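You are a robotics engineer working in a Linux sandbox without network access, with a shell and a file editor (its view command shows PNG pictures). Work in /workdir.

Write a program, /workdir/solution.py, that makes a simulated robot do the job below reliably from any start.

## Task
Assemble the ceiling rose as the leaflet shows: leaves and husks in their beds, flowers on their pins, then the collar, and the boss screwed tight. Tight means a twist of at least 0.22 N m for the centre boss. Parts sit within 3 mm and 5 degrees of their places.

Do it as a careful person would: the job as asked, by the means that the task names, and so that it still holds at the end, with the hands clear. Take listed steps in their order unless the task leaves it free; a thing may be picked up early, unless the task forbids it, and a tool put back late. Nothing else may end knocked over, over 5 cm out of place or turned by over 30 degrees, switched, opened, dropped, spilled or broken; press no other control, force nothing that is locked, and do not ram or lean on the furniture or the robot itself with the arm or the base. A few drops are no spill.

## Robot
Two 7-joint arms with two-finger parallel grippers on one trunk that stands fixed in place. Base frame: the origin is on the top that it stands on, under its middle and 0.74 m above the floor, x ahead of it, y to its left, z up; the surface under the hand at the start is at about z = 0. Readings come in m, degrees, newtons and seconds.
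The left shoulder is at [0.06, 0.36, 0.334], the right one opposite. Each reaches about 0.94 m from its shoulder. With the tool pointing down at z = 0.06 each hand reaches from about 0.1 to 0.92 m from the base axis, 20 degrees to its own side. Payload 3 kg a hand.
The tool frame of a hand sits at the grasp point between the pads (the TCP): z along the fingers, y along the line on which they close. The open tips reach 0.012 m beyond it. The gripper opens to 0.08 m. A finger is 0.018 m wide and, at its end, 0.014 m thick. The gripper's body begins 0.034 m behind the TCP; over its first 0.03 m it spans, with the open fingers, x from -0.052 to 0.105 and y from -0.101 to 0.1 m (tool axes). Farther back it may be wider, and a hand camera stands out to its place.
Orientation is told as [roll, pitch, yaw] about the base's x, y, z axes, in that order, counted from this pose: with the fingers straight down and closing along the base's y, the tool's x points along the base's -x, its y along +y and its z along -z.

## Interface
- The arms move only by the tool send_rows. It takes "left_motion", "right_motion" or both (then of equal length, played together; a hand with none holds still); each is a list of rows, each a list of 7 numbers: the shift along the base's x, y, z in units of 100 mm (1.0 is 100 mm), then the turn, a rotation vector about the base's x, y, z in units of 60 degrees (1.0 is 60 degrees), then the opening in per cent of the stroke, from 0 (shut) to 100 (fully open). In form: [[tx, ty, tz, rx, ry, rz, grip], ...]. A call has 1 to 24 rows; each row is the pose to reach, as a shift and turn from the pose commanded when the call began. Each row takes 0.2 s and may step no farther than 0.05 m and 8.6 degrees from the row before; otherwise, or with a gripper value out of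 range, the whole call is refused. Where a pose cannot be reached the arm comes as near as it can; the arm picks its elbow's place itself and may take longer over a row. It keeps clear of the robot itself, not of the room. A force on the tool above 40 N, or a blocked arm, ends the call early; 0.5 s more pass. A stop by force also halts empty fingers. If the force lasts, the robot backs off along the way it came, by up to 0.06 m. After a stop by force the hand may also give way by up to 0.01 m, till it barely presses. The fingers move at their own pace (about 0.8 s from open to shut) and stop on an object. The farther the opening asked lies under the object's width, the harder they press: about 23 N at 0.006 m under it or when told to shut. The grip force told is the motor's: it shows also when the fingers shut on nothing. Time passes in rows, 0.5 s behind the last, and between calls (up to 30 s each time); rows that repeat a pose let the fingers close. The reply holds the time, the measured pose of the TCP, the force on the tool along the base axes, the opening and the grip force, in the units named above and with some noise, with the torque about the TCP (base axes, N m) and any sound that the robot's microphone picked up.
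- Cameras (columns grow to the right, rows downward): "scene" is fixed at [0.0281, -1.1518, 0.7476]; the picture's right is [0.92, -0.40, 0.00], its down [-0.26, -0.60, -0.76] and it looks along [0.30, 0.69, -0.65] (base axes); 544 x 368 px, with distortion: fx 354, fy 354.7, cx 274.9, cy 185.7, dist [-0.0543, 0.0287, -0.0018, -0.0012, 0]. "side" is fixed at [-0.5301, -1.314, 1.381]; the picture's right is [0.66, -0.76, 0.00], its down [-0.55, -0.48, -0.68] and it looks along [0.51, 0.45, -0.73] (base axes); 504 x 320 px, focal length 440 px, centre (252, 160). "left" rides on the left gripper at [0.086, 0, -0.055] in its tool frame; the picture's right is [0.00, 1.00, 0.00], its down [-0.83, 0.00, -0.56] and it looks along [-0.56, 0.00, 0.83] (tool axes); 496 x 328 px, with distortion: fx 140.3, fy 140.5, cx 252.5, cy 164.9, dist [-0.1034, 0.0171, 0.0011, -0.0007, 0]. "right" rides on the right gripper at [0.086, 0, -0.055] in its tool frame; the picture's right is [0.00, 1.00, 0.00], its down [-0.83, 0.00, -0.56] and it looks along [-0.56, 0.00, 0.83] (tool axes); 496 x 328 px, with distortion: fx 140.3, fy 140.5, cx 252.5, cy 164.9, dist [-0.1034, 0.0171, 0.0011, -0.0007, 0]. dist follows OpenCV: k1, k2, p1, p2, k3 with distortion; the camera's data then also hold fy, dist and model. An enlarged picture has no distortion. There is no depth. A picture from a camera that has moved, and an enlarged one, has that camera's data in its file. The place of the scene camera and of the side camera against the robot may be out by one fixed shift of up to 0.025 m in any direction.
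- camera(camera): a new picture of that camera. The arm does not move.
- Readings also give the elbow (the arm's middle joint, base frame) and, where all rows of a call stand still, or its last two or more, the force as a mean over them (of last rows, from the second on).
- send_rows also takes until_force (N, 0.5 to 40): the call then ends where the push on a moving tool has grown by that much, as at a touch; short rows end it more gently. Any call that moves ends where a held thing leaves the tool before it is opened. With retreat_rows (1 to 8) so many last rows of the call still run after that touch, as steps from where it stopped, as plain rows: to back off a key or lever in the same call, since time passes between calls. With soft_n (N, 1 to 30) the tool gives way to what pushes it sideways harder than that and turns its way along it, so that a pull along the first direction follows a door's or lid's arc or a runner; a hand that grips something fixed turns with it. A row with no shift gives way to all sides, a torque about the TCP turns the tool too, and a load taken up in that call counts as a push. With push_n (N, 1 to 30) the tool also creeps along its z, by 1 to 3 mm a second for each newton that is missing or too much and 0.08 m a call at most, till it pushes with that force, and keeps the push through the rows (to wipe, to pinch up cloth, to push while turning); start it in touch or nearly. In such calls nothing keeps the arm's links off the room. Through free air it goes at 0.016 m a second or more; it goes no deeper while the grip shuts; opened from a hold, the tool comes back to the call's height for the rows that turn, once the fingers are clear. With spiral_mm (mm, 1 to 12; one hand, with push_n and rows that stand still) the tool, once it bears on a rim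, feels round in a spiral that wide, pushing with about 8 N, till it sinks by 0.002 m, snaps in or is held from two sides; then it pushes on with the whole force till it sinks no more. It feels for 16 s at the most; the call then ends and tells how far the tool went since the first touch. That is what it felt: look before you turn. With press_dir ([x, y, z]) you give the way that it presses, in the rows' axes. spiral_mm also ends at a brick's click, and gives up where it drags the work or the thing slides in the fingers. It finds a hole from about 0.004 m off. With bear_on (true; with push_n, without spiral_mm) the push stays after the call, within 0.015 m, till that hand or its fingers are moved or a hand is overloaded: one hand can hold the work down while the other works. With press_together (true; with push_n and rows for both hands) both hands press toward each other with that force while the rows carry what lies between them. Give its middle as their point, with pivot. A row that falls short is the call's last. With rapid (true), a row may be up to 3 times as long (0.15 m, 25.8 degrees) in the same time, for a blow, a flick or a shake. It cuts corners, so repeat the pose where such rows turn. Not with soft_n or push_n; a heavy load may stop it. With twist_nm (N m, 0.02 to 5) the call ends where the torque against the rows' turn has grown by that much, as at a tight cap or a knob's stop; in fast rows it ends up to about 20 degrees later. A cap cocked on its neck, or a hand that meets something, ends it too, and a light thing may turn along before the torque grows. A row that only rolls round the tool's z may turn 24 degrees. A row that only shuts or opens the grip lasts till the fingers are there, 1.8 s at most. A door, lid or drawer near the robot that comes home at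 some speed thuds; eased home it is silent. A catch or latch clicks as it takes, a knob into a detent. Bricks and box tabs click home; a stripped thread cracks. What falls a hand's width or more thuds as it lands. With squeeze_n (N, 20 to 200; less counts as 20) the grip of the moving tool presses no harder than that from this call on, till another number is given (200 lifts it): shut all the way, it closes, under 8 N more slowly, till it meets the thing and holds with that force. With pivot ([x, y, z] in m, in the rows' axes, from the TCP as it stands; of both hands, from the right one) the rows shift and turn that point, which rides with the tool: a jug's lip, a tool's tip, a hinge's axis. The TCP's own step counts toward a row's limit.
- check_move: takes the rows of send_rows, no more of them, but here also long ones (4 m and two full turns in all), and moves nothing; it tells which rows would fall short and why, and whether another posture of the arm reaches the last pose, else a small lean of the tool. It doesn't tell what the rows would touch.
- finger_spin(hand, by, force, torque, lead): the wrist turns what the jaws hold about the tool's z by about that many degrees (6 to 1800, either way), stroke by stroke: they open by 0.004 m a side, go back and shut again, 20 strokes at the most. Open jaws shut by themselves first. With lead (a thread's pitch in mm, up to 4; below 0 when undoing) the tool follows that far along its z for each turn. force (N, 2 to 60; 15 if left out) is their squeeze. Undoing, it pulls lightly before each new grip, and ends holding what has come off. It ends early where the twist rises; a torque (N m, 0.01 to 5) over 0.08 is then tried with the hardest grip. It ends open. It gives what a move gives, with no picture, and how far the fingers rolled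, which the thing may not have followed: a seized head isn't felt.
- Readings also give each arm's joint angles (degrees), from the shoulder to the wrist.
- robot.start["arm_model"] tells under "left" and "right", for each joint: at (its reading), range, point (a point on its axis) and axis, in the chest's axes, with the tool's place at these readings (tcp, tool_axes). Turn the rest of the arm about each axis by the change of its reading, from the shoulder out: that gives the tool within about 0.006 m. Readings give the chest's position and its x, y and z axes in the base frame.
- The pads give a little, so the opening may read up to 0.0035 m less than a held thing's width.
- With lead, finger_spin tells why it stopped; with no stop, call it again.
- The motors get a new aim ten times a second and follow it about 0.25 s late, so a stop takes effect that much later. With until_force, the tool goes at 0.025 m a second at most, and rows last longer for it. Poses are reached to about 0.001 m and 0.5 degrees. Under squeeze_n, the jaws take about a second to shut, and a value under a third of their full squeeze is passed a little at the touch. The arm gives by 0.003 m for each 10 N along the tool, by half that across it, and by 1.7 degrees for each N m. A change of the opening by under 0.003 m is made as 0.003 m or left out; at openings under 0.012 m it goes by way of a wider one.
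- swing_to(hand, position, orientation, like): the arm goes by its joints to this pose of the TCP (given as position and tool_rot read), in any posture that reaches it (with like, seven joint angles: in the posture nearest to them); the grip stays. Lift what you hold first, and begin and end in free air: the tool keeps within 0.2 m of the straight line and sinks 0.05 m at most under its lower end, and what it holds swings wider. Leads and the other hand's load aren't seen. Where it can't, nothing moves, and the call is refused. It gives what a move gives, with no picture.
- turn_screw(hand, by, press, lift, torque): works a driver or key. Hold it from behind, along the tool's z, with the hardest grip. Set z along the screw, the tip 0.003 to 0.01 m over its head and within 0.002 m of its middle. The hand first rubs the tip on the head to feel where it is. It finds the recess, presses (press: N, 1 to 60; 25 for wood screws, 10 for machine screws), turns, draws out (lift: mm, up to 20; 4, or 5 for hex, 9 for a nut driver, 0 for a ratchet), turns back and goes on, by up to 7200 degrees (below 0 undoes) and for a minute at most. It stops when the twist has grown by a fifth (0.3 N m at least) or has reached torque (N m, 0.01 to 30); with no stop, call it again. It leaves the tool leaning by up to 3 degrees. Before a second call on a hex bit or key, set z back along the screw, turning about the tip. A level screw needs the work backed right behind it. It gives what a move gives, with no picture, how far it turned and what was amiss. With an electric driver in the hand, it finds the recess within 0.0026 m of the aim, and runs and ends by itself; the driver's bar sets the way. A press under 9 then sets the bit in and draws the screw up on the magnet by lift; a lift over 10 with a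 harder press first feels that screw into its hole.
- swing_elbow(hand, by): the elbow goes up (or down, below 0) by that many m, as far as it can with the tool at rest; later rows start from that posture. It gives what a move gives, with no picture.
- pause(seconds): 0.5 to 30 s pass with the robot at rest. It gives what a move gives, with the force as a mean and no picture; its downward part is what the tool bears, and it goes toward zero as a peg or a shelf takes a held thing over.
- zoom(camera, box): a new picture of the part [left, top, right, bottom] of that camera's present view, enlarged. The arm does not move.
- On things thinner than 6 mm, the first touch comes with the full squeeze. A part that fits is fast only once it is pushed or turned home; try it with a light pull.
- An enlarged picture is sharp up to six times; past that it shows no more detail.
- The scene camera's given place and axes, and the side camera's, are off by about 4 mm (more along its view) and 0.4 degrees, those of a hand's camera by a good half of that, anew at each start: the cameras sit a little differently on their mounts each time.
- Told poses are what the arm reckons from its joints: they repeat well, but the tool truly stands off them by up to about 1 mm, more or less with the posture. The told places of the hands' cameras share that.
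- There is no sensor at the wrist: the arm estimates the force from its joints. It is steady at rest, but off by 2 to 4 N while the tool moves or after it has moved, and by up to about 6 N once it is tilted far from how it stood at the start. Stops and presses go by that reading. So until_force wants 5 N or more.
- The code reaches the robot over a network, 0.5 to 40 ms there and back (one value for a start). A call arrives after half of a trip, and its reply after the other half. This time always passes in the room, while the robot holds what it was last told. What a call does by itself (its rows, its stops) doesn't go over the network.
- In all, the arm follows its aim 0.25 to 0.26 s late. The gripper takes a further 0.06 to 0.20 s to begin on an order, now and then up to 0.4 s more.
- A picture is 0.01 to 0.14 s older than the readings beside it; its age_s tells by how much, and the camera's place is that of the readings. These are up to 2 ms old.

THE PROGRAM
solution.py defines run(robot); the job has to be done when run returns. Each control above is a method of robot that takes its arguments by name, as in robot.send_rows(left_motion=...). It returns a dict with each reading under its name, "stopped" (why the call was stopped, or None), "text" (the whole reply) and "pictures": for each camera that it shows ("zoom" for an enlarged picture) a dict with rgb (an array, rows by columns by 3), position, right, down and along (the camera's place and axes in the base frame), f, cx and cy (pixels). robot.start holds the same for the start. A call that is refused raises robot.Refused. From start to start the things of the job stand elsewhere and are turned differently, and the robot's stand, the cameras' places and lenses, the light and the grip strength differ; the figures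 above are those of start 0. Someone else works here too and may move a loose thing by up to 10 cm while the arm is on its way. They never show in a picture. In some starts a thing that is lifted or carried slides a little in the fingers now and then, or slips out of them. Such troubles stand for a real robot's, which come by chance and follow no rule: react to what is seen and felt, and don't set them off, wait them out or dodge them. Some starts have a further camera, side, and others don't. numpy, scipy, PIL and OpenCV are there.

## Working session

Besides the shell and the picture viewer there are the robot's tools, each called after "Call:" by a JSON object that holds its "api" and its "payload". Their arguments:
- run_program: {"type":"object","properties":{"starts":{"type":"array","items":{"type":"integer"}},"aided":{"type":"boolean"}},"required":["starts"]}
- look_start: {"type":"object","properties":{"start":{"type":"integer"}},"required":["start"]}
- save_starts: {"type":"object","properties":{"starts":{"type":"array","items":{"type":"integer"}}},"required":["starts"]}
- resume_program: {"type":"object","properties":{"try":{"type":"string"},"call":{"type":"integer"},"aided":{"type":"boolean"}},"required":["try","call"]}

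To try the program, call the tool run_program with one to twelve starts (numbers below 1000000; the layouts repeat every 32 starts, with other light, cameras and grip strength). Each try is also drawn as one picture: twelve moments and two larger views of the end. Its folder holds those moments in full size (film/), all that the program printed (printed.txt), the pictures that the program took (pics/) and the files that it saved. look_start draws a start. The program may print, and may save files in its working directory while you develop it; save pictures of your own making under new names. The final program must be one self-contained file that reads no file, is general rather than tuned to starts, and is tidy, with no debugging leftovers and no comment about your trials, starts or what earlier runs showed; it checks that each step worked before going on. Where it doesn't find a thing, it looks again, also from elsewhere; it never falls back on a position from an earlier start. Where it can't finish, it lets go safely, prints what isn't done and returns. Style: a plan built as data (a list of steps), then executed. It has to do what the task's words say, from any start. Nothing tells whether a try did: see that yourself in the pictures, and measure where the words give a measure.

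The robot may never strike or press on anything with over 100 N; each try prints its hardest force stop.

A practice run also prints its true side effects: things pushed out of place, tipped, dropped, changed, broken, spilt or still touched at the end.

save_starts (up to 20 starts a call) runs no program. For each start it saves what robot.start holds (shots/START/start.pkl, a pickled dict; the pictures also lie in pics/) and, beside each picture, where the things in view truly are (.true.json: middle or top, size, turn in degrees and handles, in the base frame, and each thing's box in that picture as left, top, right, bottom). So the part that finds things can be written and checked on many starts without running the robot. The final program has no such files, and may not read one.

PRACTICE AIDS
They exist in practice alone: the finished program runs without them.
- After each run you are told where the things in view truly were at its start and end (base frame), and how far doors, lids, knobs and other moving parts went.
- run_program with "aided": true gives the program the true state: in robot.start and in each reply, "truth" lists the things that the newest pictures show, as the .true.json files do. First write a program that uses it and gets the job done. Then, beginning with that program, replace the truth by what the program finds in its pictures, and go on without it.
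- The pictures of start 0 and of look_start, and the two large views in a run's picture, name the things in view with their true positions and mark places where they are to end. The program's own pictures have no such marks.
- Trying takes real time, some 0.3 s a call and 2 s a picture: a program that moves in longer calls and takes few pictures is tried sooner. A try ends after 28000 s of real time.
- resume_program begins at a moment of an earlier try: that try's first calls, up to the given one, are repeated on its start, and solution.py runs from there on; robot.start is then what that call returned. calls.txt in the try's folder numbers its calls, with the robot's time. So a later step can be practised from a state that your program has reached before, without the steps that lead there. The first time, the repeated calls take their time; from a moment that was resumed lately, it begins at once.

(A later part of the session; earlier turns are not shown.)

View /workdir/view/a.png

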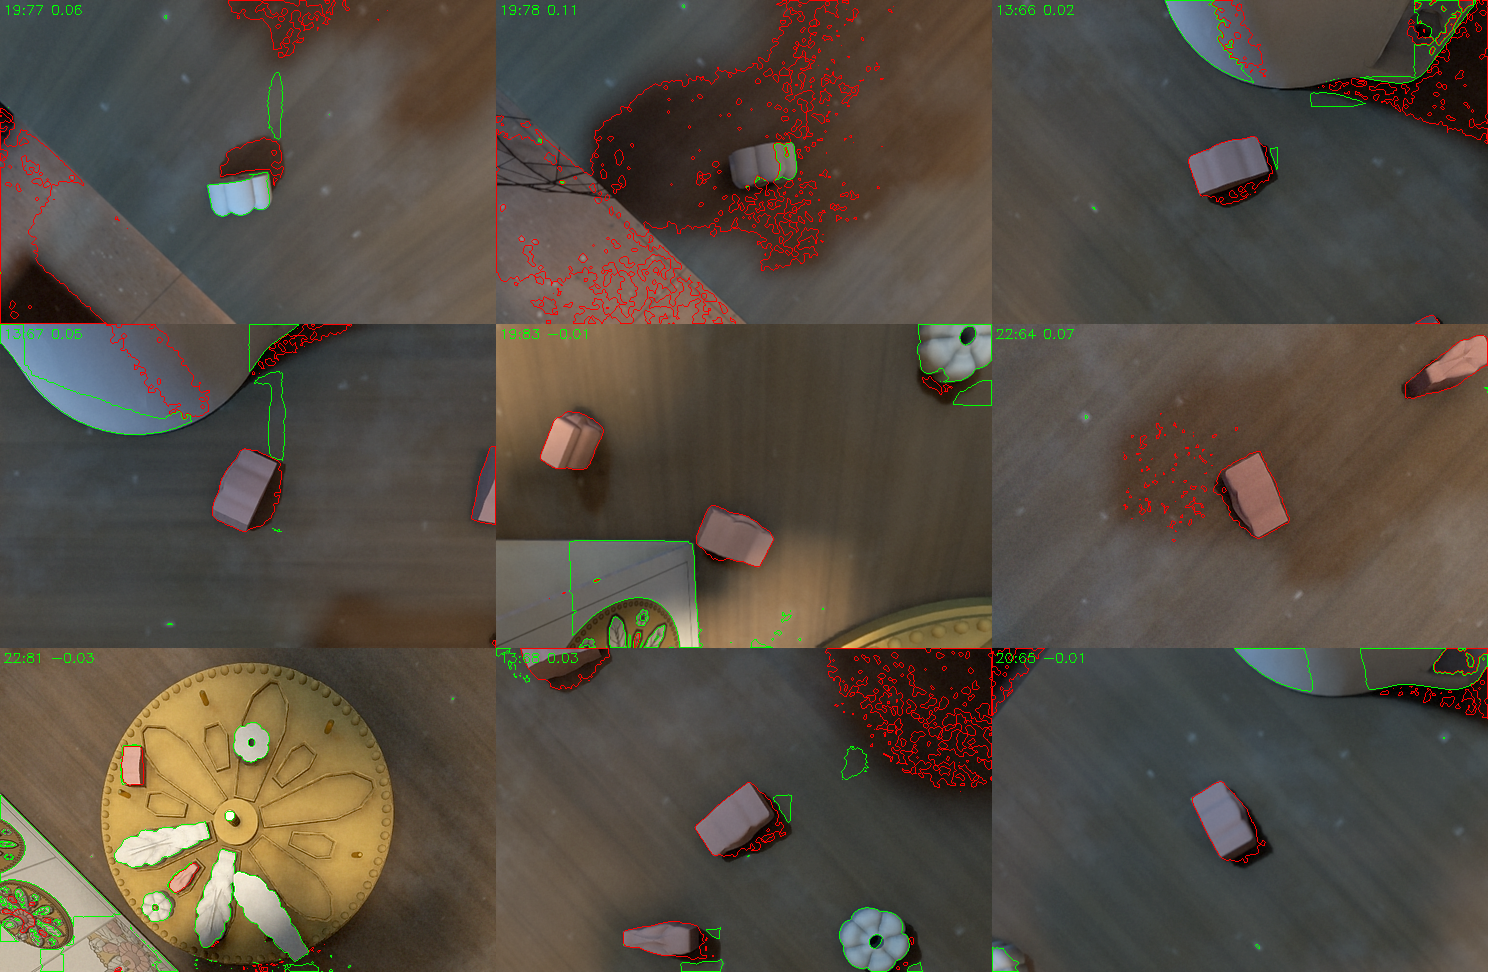

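```bash
cd /workdir/dev; wc -l src/*.py; cat build.sh; cat src/10_base.py src/20_shapes.py
```

```text
  139 src/10_base.py
  147 src/20_shapes.py
  248 src/30_view.py
  229 src/40_find.py
  127 src/50_kin.py
   88 src/55_scene.py
  163 src/60_arm.py
  205 src/70_plan.py
  357 src/80_job.py
   55 src/90_run.py
 1758 total
#!/bin/bash
# build.sh [extra files appended for development]
cd /workdir/dev; cat src/*.py "$@" > ../solution.py; python -m py_compile ../solution.py && rm -rf ../__pycache__; wc -l ../solution.py
"""Assemble the ceiling rose: leaves, husks, flowers, collar and boss.

The job is a list of steps (make_plan) that run() carries out in order. Things
are found with the hand cameras by fitting their outlines to the pictures, and
the arms move along paths that are checked against all that has been seen.
Lengths are in metres and angles in degrees, unless a table says millimetres.
A pose is a 4 x 4 matrix in the base frame.
"""
from copy import copy
from dataclasses import dataclass, field, replace
from functools import cached_property, partial
from itertools import chain, islice, product

import cv2
import numpy as np
from scipy.spatial import ConvexHull
from scipy.spatial.transform import Rotation

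MM = 0.001
AMPLE = 0.025


class Setback(Exception):
    """An attempt has failed in a way that another attempt may make good."""


class Lost(Exception):
    """A part has gone astray, near the pose that it is given with."""

    def __init__(self, part, how):
        super().__init__(f"a {part.kind.name} {how}")
        self.part = part


# ------------------------------------------------------------------ geometry

def rot(axis, degrees):
    """Rotation matrices about axis 0, 1 or 2, for one angle or an array."""
    angle = np.radians(np.asarray(degrees, float))
    i, j = (axis + 1) % 3, (axis + 2) % 3
    matrix = np.zeros(angle.shape + (3, 3))
    matrix[..., axis, axis] = 1
    matrix[..., i, i] = matrix[..., j, j] = np.cos(angle)
    matrix[..., j, i] = np.sin(angle)
    matrix[..., i, j] = -np.sin(angle)
    return matrix


def frame(position=(0, 0, 0), axes=np.eye(3)):
    pose = np.eye(4)
    pose[:3, :3], pose[:3, 3] = axes, position
    return pose


def inverse(pose):
    return frame(-pose[:3, :3].T @ pose[:3, 3], pose[:3, :3].T)


def carry(pose, points):
    """Points given in a pose's own frame, in the frame that the pose is in."""
    return np.asarray(points, float) @ pose[:3, :3].T + pose[:3, 3]


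def raised(pose, height):
    return frame((0, 0, height)) @ pose


def spun(pose, degrees):
    return pose @ frame(axes=rot(2, degrees))


def nudged(pose, step):
    """A pose after a step in its own axes: a shift (mm) and a turn (degrees)."""
    return pose @ frame(step[:3] * MM, cv2.Rodrigues(np.radians(step[3:]))[0])


def step_between(pose, other):
    """The step that nudges one pose to the other."""
    change = inverse(pose) @ other
    turn = Rotation.from_matrix(change[:3, :3]).as_rotvec(degrees=True)
    return np.r_[change[:3, 3] / MM, turn]


def heading(vector):
    return np.degrees(np.arctan2(vector[1], vector[0]))


def length(vectors):
    return np.linalg.norm(vectors, axis=-1)


def unit(vectors):
    return vectors / np.maximum(length(vectors), 1e-12)[..., None]


def apart(pose, other):
    """How far two poses are from each other, seen from above."""
    return length(pose[:2, 3] - other[:2, 3])


def tilt(pose):
    return np.degrees(np.arccos(np.clip(pose[2, 2], -1, 1)))


def between(pose, other, shares):
    """Poses on the straight way from one pose to another."""
    return [nudged(pose, step_between(pose, other) * share) for share in shares]


class Solid:
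    """The convex hull of some points, as a thing to keep clear of."""

    def __init__(self, points):
        self.points = np.asarray(points, float)
        faces = np.unique(ConvexHull(self.points).equations[:, :3].round(3), axis=0)
        self.normals = unit(np.concatenate([faces, faces[abs(faces[:, 2]) < 0.5] + (0, 0, 1)]))
        self.offsets = (self.points @ self.normals.T).max(axis=0)
        self.low, self.high = self.points.min(axis=0), self.points.max(axis=0)


def clearance(balls, solids):
    """The gap, up to AMPLE, between some solids and each set of balls (x, y, z, radius)."""
    middles, radii = balls[..., :3].reshape(-1, 3), balls[..., 3].ravel()
    low, high = middles.T - radii - AMPLE, middles.T + radii + AMPLE
    gaps = np.full(len(radii), AMPLE)
    for solid in solids:
        near = np.flatnonzero(((high > solid.low[:, None]) & (low < solid.high[:, None])).all(axis=0))
        beyond = (middles[near] @ solid.normals.T - solid.offsets).max(axis=1)
        gaps[near] = np.minimum(gaps[near], beyond - radii[near])
    return gaps.reshape(balls.shape[:-1]).min(axis=-1, initial=AMPLE)


def carry_balls(poses, balls):
    """Balls given in a pose's own frame, for one pose or an array of poses."""
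    poses = np.asarray(poses)
    middles = balls[:, :3] @ np.swapaxes(poses[..., :3, :3], -1, -2) + poses[..., None, :3, 3]
    return np.concatenate([middles, 0 * middles[..., :1] + balls[:, 3:]], axis=-1)


# ------------------------------------------------------------------- the kit
# A part's frame is in the middle of its underside. Its surface is a stack of
# rings with equally many points. The tables of this section are in mm.

def blade(edge):
    """A leaf-like part from rows of x, half width, edge height, rib height."""
    edge = np.array(edge, float)
    half = np.concatenate([np.linspace(a, b, int((b[0] - a[0]) / 3) + 1, endpoint=False)
                           for a, b in zip(edge, edge[1:])] + [edge[-1:]])
    across = np.array([[1, share, 1, 1] for share in (-0.6, -0.2, 0.2, 0.6)])
    x, y, side, rib = np.concatenate([half * [1, -1, 1, 1], edge[-1] * across,
                                      half[::-1], edge[0] * across[::-1]]).T
    rings = [(0, 0 * side), (1, 0 * side), (1, side / 3), (1, side * 2 / 3), (1, side),
             (0.6, 0.3 * side + 0.7 * rib), (0, rib)]
    return np.array([np.c_[x, y * share, z] for share, z in rings]) * MM


def rosette(petals, rings):
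    """A round part from rows of radius, height, and what both lose between petals."""
    angle = np.radians(np.arange(0, 360, 5.0))
    swell = np.abs(np.cos(petals * angle / 2))
    notch = 1 - swell ** 0.7
    return np.array([np.c_[(r - dr * notch) * np.cos(angle), (r - dr * notch) * np.sin(angle),
                           z - dz * notch] for r, z, dr, dz in rings]) * MM


def turned(profile, count=72):
    """A round surface from rows of radius and height."""
    return np.array([ring(radius, height, count) for radius, height in profile])


def ring(radius, height, count=16):
    return rot(2, np.arange(count) * 360 / count) @ (radius, 0, height) * MM


def drum(radius, top):
    return np.concatenate([ring(radius, 0), ring(radius, top)])


def mirrored(half):
    """The corners of a shape, from those on one side of its x axis."""
    half = np.array(half, float)
    return np.concatenate([half * (1, -1, 1), half[::-1]]) * MM


def prism(half, top):
    return np.concatenate([mirrored([(x, y, z) for x, y in half]) for z in (0, top)])


def block(xs, ys, zs):
    return np.array(list(product(xs, ys, zs))) * MM


def crease(corners, spacing=1.5):
    """Points and directions along a closed line that is bright on its left and dark on its right."""
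    return np.array([(point, unit(end - start)) for start, end in zip(corners, np.roll(corners, -1, axis=0))
                     for point in np.linspace(start, end, int(length(end - start) / MM / spacing) + 3)[1:-1]])


@dataclass(eq=False)
class Kind:
    name: str
    count: int
    pink: bool
    repeats: int         # how often it looks the same in one turn
    entry: float         # from how far over its place it has to go straight down
    waist: float         # the height of its middle
    grips: list          # x, turn, setback, width, height of the fingertips, and a cost
    bulk: list           # clouds of points whose hulls hold it
    surface: np.ndarray
    creases: list        # lines where its top meets a side
    holes: list

    @property
    def over(self):
        """The step that turns it upside down."""
        return frame((0, 0, 2 * self.waist * MM), rot(0, 180))


LEAF_SURFACE = blade([
    (-52.8, 7.9, 13.4, 13.7), (-46, 8.7, 13.4, 15), (-41.5, 8.2, 13.5, 17), (-36, 10.5, 13.5, 18.3),
    (-25.7, 12.1, 13.4, 18), (-21, 11.2, 13.4, 18.3), (-15, 14, 13.6, 19.8), (-5.3, 15.5, 13.4, 19),
    (0.4, 14.2, 13.6, 19.6), (5.5, 17.4, 13.5, 20.4), (15.1, 18.8, 13.6, 19.4), (20.7, 15, 13.7, 19.7),
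    (26.5, 16.6, 13.7, 20), (37.7, 14.8, 13.4, 17), (42.1, 9.6, 13.3, 17), (47.1, 7.4, 13.5, 16),
    (52.8, 3, 13.3, 13.3)])
HUSK_SURFACE = blade([
    (-18.9, 3.9, 18.4, 18.4), (-13.4, 5, 18.4, 20.3), (-9.4, 4.9, 18.5, 21.3), (-3.5, 7, 18.7, 22.3),
    (5.9, 8.7, 18.8, 21.8), (10, 7.5, 18.7, 21.7), (13.5, 7.4, 18.8, 21.6), (18.9, 6.1, 18.9, 18.9)])
FLOWER_SURFACE = rosette(6, [
    (0, 0, 0, 0), (16.9, 0, 2.2, 0), (16.9, 4, 2.2, 0), (16.9, 9, 2.2, 0), (16.8, 12.2, 1.9, 0.5),
    (15.7, 14.6, 1.1, 2.7), (13.9, 16.2, 1.5, 2.8), (7.9, 17, 1, 2.1), (0, 15.6, 0, 0)])
COLLAR_SURFACE = rosette(12, [
    (0, 0, 0, 0), (43.6, 0, 5.4, 0), (43.6, 5.7, 5.4, 0), (40, 7, 6, 2), (20, 7, 0, 2),
    (20, 13, 0, 0), (20, 19, 0, 0), (19.9, 26, 0, 0), (0, 26, 0, 0)])
BOSS_SURFACE = turned([
    (0, 0), (17, 0), (17, 6), (17, 12), (17, 18.5), (19, 18.5), (19, 23), (15, 23), (15, 27),
    (14.5, 31.5), (10.9, 39.2), (4, 45), (2.2, 48.8), (0, 48.8)])

LEAF = Kind("leaf", count=6, pink=False, repeats=1, entry=25, waist=9.5,
            grips=[(14, turn, 0, 38, 7, 0) for turn in (0, 180)],
            bulk=[prism([(-53, 8), (14.4, 19), (38, 15), (53, 3)], 19)],
            surface=LEAF_SURFACE, creases=[crease(LEAF_SURFACE[4])], holes=[])
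HUSK = Kind("husk", count=6, pink=True, repeats=1, entry=25, waist=10.5,
            grips=[(x, turn, 0, 19, 7, cost) for x, cost in ((10, 0), (13, 1)) for turn in (0, 180)]
            + [(0, turn, 0, 38, 10, 3) for turn in (90, 270)],
            bulk=[prism([(-19, 4), (8, 9.5), (19, 6)], 22)],
            surface=HUSK_SURFACE, creases=[crease(HUSK_SURFACE[4])], holes=[])
FLOWER = Kind("flower", count=6, pink=False, repeats=6, entry=25, waist=8,
              grips=[(0, turn, back, 33, tips, cost + turn % 60 / 30) for turn in range(0, 360, 30)
                     for back, tips, cost in ((0, 3.5, 0), (0, 7, 1), (3, 10, 3))],
              bulk=[drum(17, 17)],
              surface=FLOWER_SURFACE, creases=[], holes=[crease(ring(3.5, 15.8, 48)[::-1])])
COLLAR = Kind("collar", count=1, pink=True, repeats=12, entry=50, waist=14,
              grips=[(0, turn, 0, 39, 10, 0) for turn in range(0, 360, 30)],
              bulk=[drum(44, 7), drum(20, 26)],
              surface=COLLAR_SURFACE, creases=[crease(COLLAR_SURFACE[-2], 3)],
              holes=[crease(ring(5.65, 26, 48)[::-1])])
BOSS = Kind("boss", count=1, pink=False, repeats=12, entry=20, waist=18,
            grips=[(0, turn, 0, 37, 9, 0) for turn in range(0, 360, 30)],
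            bulk=[drum(19, 23), drum(15, 49)],
            surface=BOSS_SURFACE, creases=[], holes=[])
KINDS = (LEAF, HUSK, FLOWER, COLLAR, BOSS)

# The backplate's frame lies on the table, with x along a leaf's bed.
PLATE_RADIUS, FLOOR, RIM_TOP, HUB_TOP, STUD_TOP, PIN_RADIUS = 156, 21, 26.3, 41, 82.5, 123
BED_WALLS = {0: [(24.97, 11.15), (96.41, 22.97), (121.23, 18.85), (139.17, 4.6)],
             30: [(56.03, 7.25), (87.3, 13.62), (102.04, 8.96)]}
SECTORS = range(0, 360, 60)
PINS = ring(PIN_RADIUS, 0, 12)[1::2]
PLATE_DISC = drum(PLATE_RADIUS + 2, FLOOR)
PLATE_HUB = [drum(22, HUB_TOP), drum(5, STUD_TOP)]
PLATE_TRIM = [drum(3, 39) + pin for pin in PINS] + [
    prism(wall, RIM_TOP) @ rot(2, turn + sector).T for turn, wall in BED_WALLS.items() for sector in SECTORS]
OUTER_FEET = np.concatenate([crease(mirrored([(x, y, FLOOR) for x, y in wall]) @ rot(2, turn + sector).T, 4)
                             for turn, wall in BED_WALLS.items() for sector in SECTORS])
INNER_FEET = np.stack([OUTER_FEET[:, 0] + OUTER_FEET[:, 1] @ rot(2, -90) * 2.9 * MM, -OUTER_FEET[:, 1]], axis=1)
PLATE_SURFACE = turned([(0, 0), (PLATE_RADIUS, 0), (PLATE_RADIUS, 15.3), (152.6, FLOOR), (0, FLOOR)], 180)
PIN_SURFACE = turned([(0, FLOOR), (3, FLOOR), (3, 26), (3, 31), (3, 36), (1.5, 39), (0, 39)], 8)
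SEAT, COLLAR_TOP, THREAD_START, THREAD_PITCH = FLOOR + 0.5, 67.5, 76.5, 1.5

# The leaflet's frame is in the middle of its foot. It leans on a stand in front of the wall.
LEAFLET = mirrored([(0, 210, 4), (149, 210, 262)])
LEAFLET_RIM = np.array([edge for edge in crease(LEAFLET, 5) if edge[0, 2] < 0.25])
BACKDROP = [np.concatenate([LEAFLET, block((0, 200), (-210, 210), (0,))]),
            block((205, 900), (-2000, 2000), (0, 1500))]
```

```bash
cd /workdir/dev; cat src/30_view.py
```

```text
# ------------------------------------------------------------------ pictures

TINT = np.float32([1, -1.67, 0.67])
DARK = 8


class View:
    """An enlarged picture of a hand camera, with the camera's pose.

    Its tint is a mix of colours that light and shadow hardly change. It is high
    on pink plaster and low on gold, and near zero on wood and white plaster.
    """

    def __init__(self, picture, mount, cast):
        self.told = frame(picture["position"], np.c_[picture["right"], picture["down"], picture["along"]])
        self.pose = nudged(self.told, mount)
        self.focal, self.centre = picture["f"], np.array([picture["cx"], picture["cy"]])
        self.colours = rgb = cv2.GaussianBlur(picture["rgb"].astype(np.float32), (0, 0), 0.7) + 3
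        self.shape = rgb.shape[:2]
        self.light, self.blue = np.log(rgb.sum(axis=2)), np.log(rgb[..., 2])
        skylight = np.maximum(np.log(rgb[..., 2] / rgb[..., 0]) + 0.4, 0)
        self.tint = np.float32(np.log(rgb) @ TINT + 0.2 * skylight - cast)
        self.hidden = np.zeros(self.shape, np.uint8)    # where other things are in the way

    def project(self, points):
        seen = carry(inverse(self.pose), points)
        return self.centre + self.focal * seen[..., :2] / np.maximum(seen[..., 2:], 0.01)

    def ground(self, pixels, height=0.0):
        """The points at some height that pixels show."""
        rays = ((pixels - self.centre) / self.focal) @ self.pose[:3, :2].T + self.pose[:3, 2]
        return self.pose[:3, 3] + rays * (height - self.pose[2, 3]) / np.minimum(rays[..., 2:], -0.01)

    def pixel_size(self, point):
        """How many mm a pixel spans at a point."""
        return max(carry(inverse(self.pose), point)[2], 0.05) / self.focal / MM

    def facing(self, pose):
        """1 if the camera looks straight at a thing's top, down to -1 at its underside."""
        return unit(carry(inverse(pose), self.pose[:3, 3]))[2]

    @cached_property
    def scale(self):
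        """How many mm of the table a pixel in the middle spans."""
        return self.pixel_size(self.ground(np.array(self.shape[::-1]) / 2))

    def fill(self, polygons):
        mask = np.zeros(self.shape, np.uint8)
        for polygon in polygons:
            cv2.fillConvexPoly(mask, np.round(polygon * 16).astype(np.int32), 1, cv2.LINE_8, 4)
        return mask

    def cover(self, clouds):
        """The mask of the hulls of some clouds of points."""
        return self.fill(cv2.convexHull(np.float32(self.project(points))) for points in clouds)

    def without(self, clouds):
        """The same view, with all that some clouds of points cover counted as hidden."""
        view = copy(self)
        view.hidden = self.hidden | self.cover(clouds)
        return view

    def drops(self, blur):
        """How steeply light and tint fall along u and v, such that a plain edge gives about 1."""
        level = cv2.GaussianBlur(self.colours, (0, 0), blur + 4) + DARK
        slopes = np.gradient(cv2.GaussianBlur(self.colours, (0, 0), blur), axis=(1, 0))
        mix = -2.5 * np.hypot(blur, 1) * np.array([(1.1, 1.1, 1.1), TINT / 0.15])
        return np.dstack([cv2.transform(slope / level, mix) for slope in slopes])

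    @cached_property
    def fine_drops(self):
        return self.drops(0.7)


def sample(image, pixels, outside=0):
    """An image's values at pixel places of any array shape."""
    places = np.asarray(pixels, np.float32)
    flat = places.reshape(-1, 2)
    padded = np.resize(flat, (len(flat) // 1024 + 1, 1024, 2))
    values = cv2.remap(image.astype(np.float32, copy=False), padded, None, cv2.INTER_LINEAR,
                       borderValue=(outside,) * 4)
    return values.reshape((-1,) + image.shape[2:])[:len(flat)].reshape(places.shape[:-1] + image.shape[2:])


def morph(image, operation, pixels):
    side = int(pixels / 2) * 2 + 1
    return cv2.morphologyEx(image, operation, cv2.getStructuringElement(cv2.MORPH_ELLIPSE, (side, side)))


# ------------------------------------------------ fitting shapes to pictures
# The edges that a thing should show are rows of x, y, z in its own frame, the
# edge's normal in the picture, and what falls along that normal.

LIGHT_FALLS, TINT_FALLS, ANY_CHANGE = range(3)
OTHER_WAY = (1, 1, 1, -1, -1, 1)


def edge_rows(points, runs, change):
    return np.c_[points, unit(runs[:, ::-1] * (-1, 1)), np.full(len(points), change)]


def crease_edges(view, pose, line, change=LIGHT_FALLS):
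    ends = view.project(carry(pose, [line[:, 0], line[:, 0] + line[:, 1] * MM]))
    return edge_rows(line[:, 0], ends[1] - ends[0], change)


def outline_edges(view, pose, surface, change):
    """The edges where a surface turns away from the camera, with nothing of it behind them."""
    grid = view.project(carry(pose, surface))
    ahead = np.roll(grid, -1, axis=1)
    quads = np.stack([grid[:-1], ahead[:-1], ahead[1:], grid[1:]], axis=2)
    a, b = quads[:, :, 2] - quads[:, :, 0], quads[:, :, 3] - quads[:, :, 1]
    facing = (a[..., 0] * b[..., 1] < a[..., 1] * b[..., 0]).astype(int)
    around, upward = facing[1:] - facing[:-1], np.roll(facing, 1, axis=1) - facing
    points = np.concatenate([(surface + np.roll(surface, -1, axis=1))[1:-1][around != 0],
                             (surface[1:] + surface[:-1])[upward != 0]]) / 2
    runs = np.concatenate([((ahead - grid)[1:-1] * around[..., None])[around != 0],
                           ((grid[1:] - grid[:-1]) * upward[..., None])[upward != 0]])
    edges = edge_rows(points, runs, change)
    beyond = view.project(carry(pose, points)) + 2 * edges[:, 3:5]
    return edges[sample(view.fill(quads[facing > 0]), beyond) < 0.5]


def part_edges(kind, view, pose):
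    edges = [outline_edges(view, pose, kind.surface, ANY_CHANGE)]
    if view.facing(pose) > 0.35:
        edges += [crease_edges(view, pose, line, ANY_CHANGE) for line in kind.creases]
        edges += [crease_edges(view, pose, line) for line in kind.holes]
    elif view.facing(pose) < -0.35:
        edges += [crease_edges(view, pose, line * (1, -1, 0)) for line in kind.holes]
    return np.concatenate(edges)


def offset_edges(kind, offset, view, pose):
    """A part's edges in another frame, in which the part has the pose offset."""
    edges = part_edges(kind, view, pose @ offset)
    edges[:, :3] = carry(offset, edges[:, :3])
    return edges


def held_edges(kind, offset, gap, view, pose):
    """The same for a frame between the fingers, without the edges that lie behind them."""
    edges = offset_edges(kind, offset, view, pose)
    return edges[(abs(edges[:, 1]) < gap / 2 + 2 * MM) | (edges[:, 0] > 12 * MM)]


def wall_edges(view, pose, feet, height):
    """The tops and feet of those walls that face the camera: they look dark."""
    sight = unit(carry(inverse(pose), view.pose[:3, 3]) - feet[:, 0])
    feet = feet[np.cross(sight, feet[:, 1])[:, 2] > 0.2]
    rise = np.array([0, 0, height / 2 * MM, 0, 0, 0])
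    middles = crease_edges(view, pose, feet) + rise
    halves = view.project(carry(pose, feet[:, 0])) - view.project(carry(pose, middles[:, :3]))
    blurred = rise * np.maximum(1.4 / abs((halves * middles[:, 3:5]).sum(axis=1, keepdims=True)), 1)
    return np.concatenate([middles + blurred, (middles - blurred) * OTHER_WAY])


def plate_edges(fittings, view, pose):
    """The plate's edges, but for those behind some clouds of points that ride on it."""
    edges = np.concatenate([
        wall_edges(view, pose, OUTER_FEET, RIM_TOP - FLOOR), wall_edges(view, pose, INNER_FEET, 2.8),
        outline_edges(view, pose, PLATE_SURFACE, TINT_FALLS) * OTHER_WAY,
        *[outline_edges(view, pose, PIN_SURFACE + pin, ANY_CHANGE) for pin in PINS]])
    covered = view.cover(carry(pose, points) for points in fittings)
    return edges[sample(covered, view.project(carry(pose, edges[:, :3]))) < 0.5]


def leaflet_edges(view, pose):
    return crease_edges(view, pose, LEAFLET_RIM)


def in_sight(view, model, pose):
    """The edges of a model that nothing hides, and their pixels."""
    edges = model(view, pose)
    pixels = view.project(carry(pose, edges[:, :3]))
    shown = sample(view.hidden, pixels, outside=1) < 0.5
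    return edges[shown], pixels[shown]


def contrast(drops, edges, pixels):
    """How plainly the picture shows each edge at some pixels."""
    slopes = sample(drops, pixels)
    light, tint = np.moveaxis(slopes[..., :2] * edges[:, 3:4] + slopes[..., 2:] * edges[:, 4:5], -1, 0)
    return np.choose(edges[:, 5].astype(int), [light, tint, np.hypot(light, 0.6 * tint) - 0.2])


def trace(view, model, pose, reach):
    """Find a model's edges within reach (mm) of where they should be.

    Gives the edges found, their pixels, and their share of those in sight.
    """
    edges, pixels = in_sight(view, model, pose)
    offsets = np.linspace(-1, 1, 41) * max(reach / view.pixel_size(pose[:3, 3]), 1.5)
    profiles = contrast(view.fine_drops, edges, pixels + offsets[:, None, None] * edges[:, 3:5])
    peaks = profiles.argmax(axis=0)
    found = (peaks > 0) & (peaks < len(offsets) - 1) & (profiles.max(axis=0) > 0.35)
    pixels += offsets[peaks, None] * edges[:, 3:5]
    return edges[found], pixels[found], found.sum() / max(len(found), 30)


def misses(view, pose, edges, pixels):
    """How far (mm) the edges of a thing in some pose lie from their pixels."""
    offsets = view.project(carry(pose, edges[:, :3])) - pixels
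    return (offsets * edges[:, 3:5]).sum(axis=1) * view.pixel_size(pose[:3, 3])


def least_misses(misses_after, step, slack, tolerance):
    """The step that leaves the least misses, with little heed to those beyond the tolerance.

    The slack tells how large each number of the step is expected to be.
    """
    stiffness = np.maximum(slack, 1e-3) ** -2.0
    for _ in range(4):
        miss = misses_after(step)
        rates = np.array([misses_after(step + probe) - miss for probe in 0.01 * np.eye(len(step))]) / 0.01
        weights = 400 / (len(miss) + 20) / (1 + (miss / tolerance) ** 2)
        step = step - np.linalg.solve(rates * weights @ rates.T + np.diag(stiffness),
                                      rates @ (weights * miss) + stiffness * step)
    return step


def search(view, model, guesses, spread, grain):
    """The best of some poses, each shifted by up to spread along its own axes (mm)."""
    shifts = np.array(list(product(*[np.arange(-(span // grain), span // grain + 1) * grain for span in spread])))
    drops = view.drops(max(0.5 * grain / view.pixel_size(guesses[0][:3, 3]), 0.7))
    found = []
    for guess in guesses:
        edges = in_sight(view, model, guess)[0]
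        plain = contrast(drops, edges, view.project(carry(guess, edges[:, :3] + shifts[:, None] * MM)))
        scores = (plain / (1 + abs(plain))).sum(axis=1) / max(len(edges), 30)
        found.append((scores.max(), guess @ frame(shifts[scores.argmax()] * MM)))
    return max(found, key=lambda entry: entry[0])[1]


def fit(views, model, pose, slack, expected=None, reaches=(2.5, 1.5, 0.8)):
    """Refine a pose. Also gives the share of the model's edges that the pictures bear out."""
    def misses_after(trial):
        return np.concatenate([misses(view, nudged(expected, trial), *seen) for view, seen in sightings])

    expected = pose if expected is None else expected
    step = step_between(expected, pose)
    for reach in reaches:
        sightings = [(view, trace(view, model, pose, reach)[:2]) for view in views]
        step = least_misses(misses_after, step, slack, reach / 3)
        pose = nudged(expected, step)
    return pose, np.mean([trace(view, model, pose, reaches[-1])[2] for view in views])
```

```bash
cd /workdir/dev; cat src/40_find.py
```

```text
# ------------------------------------------------------------ finding things

LYING_FLAT = (20, 20, 0, 0, 0, 20)    # the slack of a thing on the table
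GOLD, PINK = -0.18, 0.14              # the tints between which plaster is white
FLAT = 0.009                          # the relief up to which a face is not carved


def patches(view, mask, height):
    """The borders of a mask's patches: in pixels, and seen from above at some height."""
    for border in cv2.findContours(mask, cv2.RETR_EXTERNAL, cv2.CHAIN_APPROX_NONE)[0]:
        yield border[:, 0], np.float32(view.ground(border[:, 0], height)[:, :2])


def spot_plate(view):
    """Roughly where the middle of the gold disc is, or None."""
    gold = (view.tint < np.percentile(view.tint, 65) - 0.2) & (view.light > np.percentile(view.light, 20))
    best, votes = None, 60
    for _, border in patches(view, morph(np.uint8(gold), cv2.MORPH_OPEN, 5), FLOOR * MM):
        inward = unit(np.roll(border, 8, axis=0) - np.roll(border, -8, axis=0))[:, ::-1] * (1, -1)
        for middle in (border + inward * PLATE_RADIUS * MM)[::2]:
            on_rim = abs(length(border - middle) / MM - PLATE_RADIUS) < 7
            if on_rim.sum() > votes:
                rim = np.float64(border[on_rim])
                circle = np.linalg.lstsq(np.c_[2 * rim, np.ones(len(rim))], length(rim) ** 2, rcond=None)[0]
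                best, votes = np.r_[circle[:2], 0], on_rim.sum()
    return best


def find_plate(view, guess, spread, turn, fittings=PLATE_HUB):
    """The plate's pose within spread (mm) and turn of a guess, or None."""
    model = partial(plate_edges, fittings)
    pose = search(view, model, [spun(guess, angle) for angle in range(-turn, turn + 1)], (spread, spread, 0), 1.5)
    pose, share = fit([view], model, pose, (spread, spread, 0, 0, 0, turn + 0.15), guess, reaches=(1.5, 1, 0.8))
    return pose if share > 0.55 else None


def find_leaflet(view, plate):
    """The pose of the leaflet, which stands behind the plate, or None."""
    guess = frame(plate[:3, 3] * (1, 1, 0) + (0.23, 0, 0))
    pose = search(view, leaflet_edges, [guess], (72, 140, 0), 7)
    pose, share = fit([view], leaflet_edges, pose, LYING_FLAT, reaches=(16, 12, 8, 4))
    return pose if share > 0.55 else None


def true_mount(views, plate):
    """The step from a camera's told pose to its true one, from its views of the plate.

    Gives that step and the plate's pose.
    """
    model, sightings = partial(plate_edges, PLATE_HUB), []
    for view in views:
        pose = find_plate(view, plate, 9, 2)
        if pose is not None:
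            pose = fit([view], model, pose, (9, 9, 4, 0.5, 0.5, 9), reaches=(1.5, 1, 0.8))[0]
            sightings.append((view, trace(view, model, pose, 0.8)[:2]))
    if len(sightings) < 3:
        raise Setback("too few views of the plate to check a camera's mount")

    def misses_after(step):
        pose = nudged(plate, step[6:])
        return np.concatenate([misses(view, view.pose @ inverse(nudged(view.told, step[:6])) @ pose, *seen)
                               for view, seen in sightings])

    step = np.zeros(12)
    for tolerance in (9, 1, 0.3):
        step = least_misses(misses_after, step, (5, 5, 5, 0.5, 0.5, 0.5) + LYING_FLAT, tolerance)
    return step[:6], nudged(plate, step[6:])


def identify(view, border, pink):
    """The part that a patch on the table is, or None."""
    middle, size, angle = cv2.minAreaRect(border / MM)
    angle += 90 * (size[1] > size[0])
    best, best_share = None, 0.7
    for kind in KINDS:
        extent = np.ptp(kind.surface, axis=(0, 1)) / MM
        excess = np.sort(size)[::-1] - extent[:2]
        if kind.pink != pink or excess.min() < -9 or excess.max() > 0.7 * extent[2] + 5:
            continue
        turns = (-8, 0, 8, 172, 180, 188) if kind.repeats == 1 else np.arange(6) * 60 / kind.repeats
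        guesses = [frame(np.r_[middle, 0] * MM, rot(2, angle + turn)) for turn in turns]
        model = partial(part_edges, kind)
        pose, share = fit([view], model, search(view, model, guesses, (9, 9, 0), 1.5), LYING_FLAT)
        if share > best_share:
            best, best_share = Part(kind, pose), share
    return best


def plaster(view):
    """The masks of white and of pink plaster, and how much brighter each pixel is than its ground."""
    blue = cv2.GaussianBlur(view.blue, (0, 0), 2 / view.scale)
    gleam = view.blue - cv2.morphologyEx(blue, cv2.MORPH_OPEN, np.ones((int(55 / view.scale) + 1,) * 2))
    tint = cv2.GaussianBlur(view.tint, (0, 0), 0.7 / view.scale)
    return ((gleam > 0.7) & (GOLD < tint) & (tint < PINK), tint >= PINK), gleam


def plaster_patches(view, height):
    """The patches of plaster in full view: their borders at some height, and whether they are pink."""
    masks, gleam = plaster(view)
    inside = np.pad(np.ones(np.subtract(view.shape, 4), bool), 2)
    for pink, mask in enumerate(masks):
        for pixels, border in patches(view, morph(np.uint8(mask > view.hidden), cv2.MORPH_OPEN, 6 / view.scale), height):
            enclosed = cv2.fillPoly(np.zeros(view.shape, np.uint8), [pixels], 1) > 0
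            solid = mask[enclosed].mean() > 0.83 and enclosed.sum() * view.scale ** 2 > 90
            if solid and inside[enclosed].all() and np.percentile(gleam[enclosed], 70) > 0.6:
                yield border, bool(pink)


def find_parts(view):
    """The parts that lie flat on the table."""
    return filter(None, [identify(view, *patch) for patch in plaster_patches(view, 0.012)])


def relief(view, kind, pose):
    """How uneven the shading is on that face of a part which is turned to the camera."""
    face = kind.surface[1] + (0, 0, (1.7 * kind.waist * MM) * (view.facing(pose) > 0))
    mask = cv2.fillPoly(np.zeros(view.shape, np.uint8), [np.int32(view.project(carry(pose, face)))], 1)
    holes = view.cover(carry(pose, line[:, 0] * (1, 1, 0) + (0, 0, face[0, 2])) for line in kind.holes)
    mask = morph(np.uint8(mask > view.hidden | holes), cv2.MORPH_ERODE, 3 / view.scale + 2)
    if len(rows) < 40:
        return np.inf
    plane = np.c_[rows, columns, np.ones(len(rows))]
    shade = np.zeros(view.shape)
    shade[mask > 0] = view.light[mask > 0] - plane @ np.linalg.lstsq(plane, view.light[mask > 0], rcond=None)[0]
    fine, coarse = [cv2.GaussianBlur(shade, (0, 0), blur)[mask > 0]
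                    / cv2.GaussianBlur(np.float64(mask), (0, 0), blur)[mask > 0] for blur in (0.8, 3 / view.scale)]
    return np.median(abs(fine - coarse))


def face_up(views, kind, pose):
    """A pose, or the same upside down: the outline is alike, but a top is carved and an underside flat."""
    wrong = [(relief(view, kind, pose) < FLAT) == (view.facing(pose) > 0)
             for view in views if abs(view.facing(pose)) > 0.6]
    return pose @ kind.over if kind.count > 1 and 2 * sum(wrong) > len(wrong) else pose


def find_again(view, part):
    """The pose of a part that lies about where it is expected, either way round, or None."""
    footing = frame(part.pose[:3, 3])
    model = partial(offset_edges, part.kind, inverse(footing) @ part.pose)
    turns = (-6, 0, 6, 174, 180, 186) if part.kind.repeats == 1 else np.arange(-3, 3) * 60 / part.kind.repeats
    guess = search(view, model, [spun(footing, turn) for turn in turns], (6, 6, 0), 1.2)
    pose, share = fit([view], model, guess, LYING_FLAT)
    return face_up([view], part.kind, pose @ inverse(footing) @ part.pose) if share > 0.65 else None


def stray_map(view, kind, known):
    """For each pixel: 1 if a stray part may account for it, 0 if a known part covers it, else -1."""
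    akin = view.cover(points for part in known if part.kind.pink == kind.pink for points in part.bulk())
    covered = view.without(points for part in known for points in part.bulk()).hidden
    return np.float32(np.where(plaster(view)[0][kind.pink] > akin | view.hidden, 1, covered - 1.0))


def rough_poses(views, maps, kind, spot):
    """Poses near a spot in all attitudes, first those in which a part covers the most of some maps."""
    places = spot * (1, 1, 0) + block(range(-36, 37, 2), range(-36, 37, 2), range(8, 75, 3))
    body, shrink = kind.surface[:, ::3].reshape(-1, 3) - (0, 0, kind.waist * MM), 4
    pixels = [(view.project(places) + 0.5) / shrink - 0.5 for view in views]
    maps = [cv2.resize(image, None, fx=1 / shrink, fy=1 / shrink, interpolation=cv2.INTER_AREA) for image in maps]
    found = []
    for yaw, lean, roll in product(range(0, 360, 15), range(0, 181, 30), range(0, 360 // kind.repeats, 30)):
        if roll and not lean % 180:
            continue
        axes = rot(2, yaw) @ rot(1, lean) @ rot(2, roll)
        scores = np.where(places[:, 2] + (body @ axes[2]).min() > -4 * MM, 0, -np.inf)
        for view, image, at in zip(views, maps, pixels):
            outline = (view.project(spot + body @ axes.T) - view.project(spot)) / shrink
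            half = int(abs(outline).max()) + 1
            stamp = cv2.fillConvexPoly(np.zeros((2 * half + 1,) * 2, np.float32),
                                       cv2.convexHull(np.int32((outline + half) * 16)), 1, cv2.LINE_8, 4)
            scores += sample(cv2.filter2D(image, -1, stamp), at)
        found.append((scores.max(), frame(places[scores.argmax()] - axes[:, 2] * kind.waist * MM, axes)))
    return [pose for _, pose in sorted(found, key=lambda entry: -entry[0])]


def mismatch(view, image, points):
    """How badly the outline of some points agrees with a stray map; 0 at best."""
    outline = view.cover([points]) > 0
    if not outline.any():
        return 1
    labels = cv2.connectedComponents(morph(np.uint8(image > 0), cv2.MORPH_OPEN, 5 / view.scale))[1]
    beyond = np.isin(labels, labels[outline]) & (labels > 0) & ~outline
    return ((image[outline] < 0).mean() + 0.5 * min(beyond.sum() / outline.sum(), 1)
            + 2 * max(0.3 - (image[outline] > 0).mean(), 0))


def find_stray(views, kind, spot, known):
    """The part that lies near a spot in any attitude, and how well several views bear that out."""
    model, maps = partial(part_edges, kind), [stray_map(view, kind, known) for view in views]
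    views = [view.without([]) for view in views]
    for view, image in zip(views, maps):
        view.hidden |= morph(np.uint8(image == 0), cv2.MORPH_ERODE, 4 / view.scale)
    found = []
    for guess in rough_poses(views, maps, kind, spot)[:80]:
        pose, share = fit(views, model, guess, (9, 9, 9, 20, 20, 20), reaches=(4, 3, 2, 1.2, 0.8))
        points = carry(pose, kind.surface).reshape(-1, 3)
        sunk = max(-points[:, 2].min() / MM - 2, 0)
        found.append((share - 0.04 * sunk - np.mean([mismatch(*seen, points) for seen in zip(views, maps)]), pose))
    merit, pose = max(found, key=lambda entry: entry[0])
    return Part(kind, face_up(views, kind, pose)).grounded(), merit


def boss_height(view, plate):
    """How high (mm) the boss sits on the stud, or None if it is not there."""
    model = partial(part_edges, BOSS)
    pose = search(view, model, [raised(plate, (STUD_TOP - 9) * MM)], (0, 0, 9), 1)
    pose, share = fit([view], model, pose, (0.3, 0.3, 9, 0, 0, 0))
    return pose[2, 3] / MM if share > 0.6 else None


def find_in_hand(view, tool, load, gap):
    """The pose of a held part in the tool's frame, or None. The part may have slid or swung."""
    ahead = unit(np.cross((0, 0, 1), tool[:3, 1]))
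    hinge = frame(carry(tool, (0, 0, 6 * MM)), np.c_[ahead, -tool[:3, 1], np.cross(tool[:3, 1], ahead)])
    offset = inverse(hinge) @ tool @ load.pose
    model = partial(held_edges, load.kind, offset, gap)
    guess = search(view, model, [spun(hinge, turn) for turn in range(-15, 16, 3)], (3, 1, 0), 1)
    pose, share = fit([view], model, guess, (3, 1, 1, 0.5, 2, 8), hinge, reaches=(2, 1.2, 0.6))
    for swing in range(-32, 33, 8) if share < 0.75 else ():
        swung = hinge @ frame((0, 0, -5 * MM), rot(1, swing))
        guess = search(view, model, [spun(swung, turn) for turn in range(-12, 13, 4)], (10, 0, 10), 1.2)
        other, other_share = fit([view], model, guess, (3, 1, 3, 0.5, 3, 8), reaches=(2, 1.2, 0.6))
        other_share -= 0.12 + abs(swing) / 400
        if other_share > share:
            pose, share = other, other_share
    return inverse(tool) @ pose @ offset if share > 0.3 else None
```

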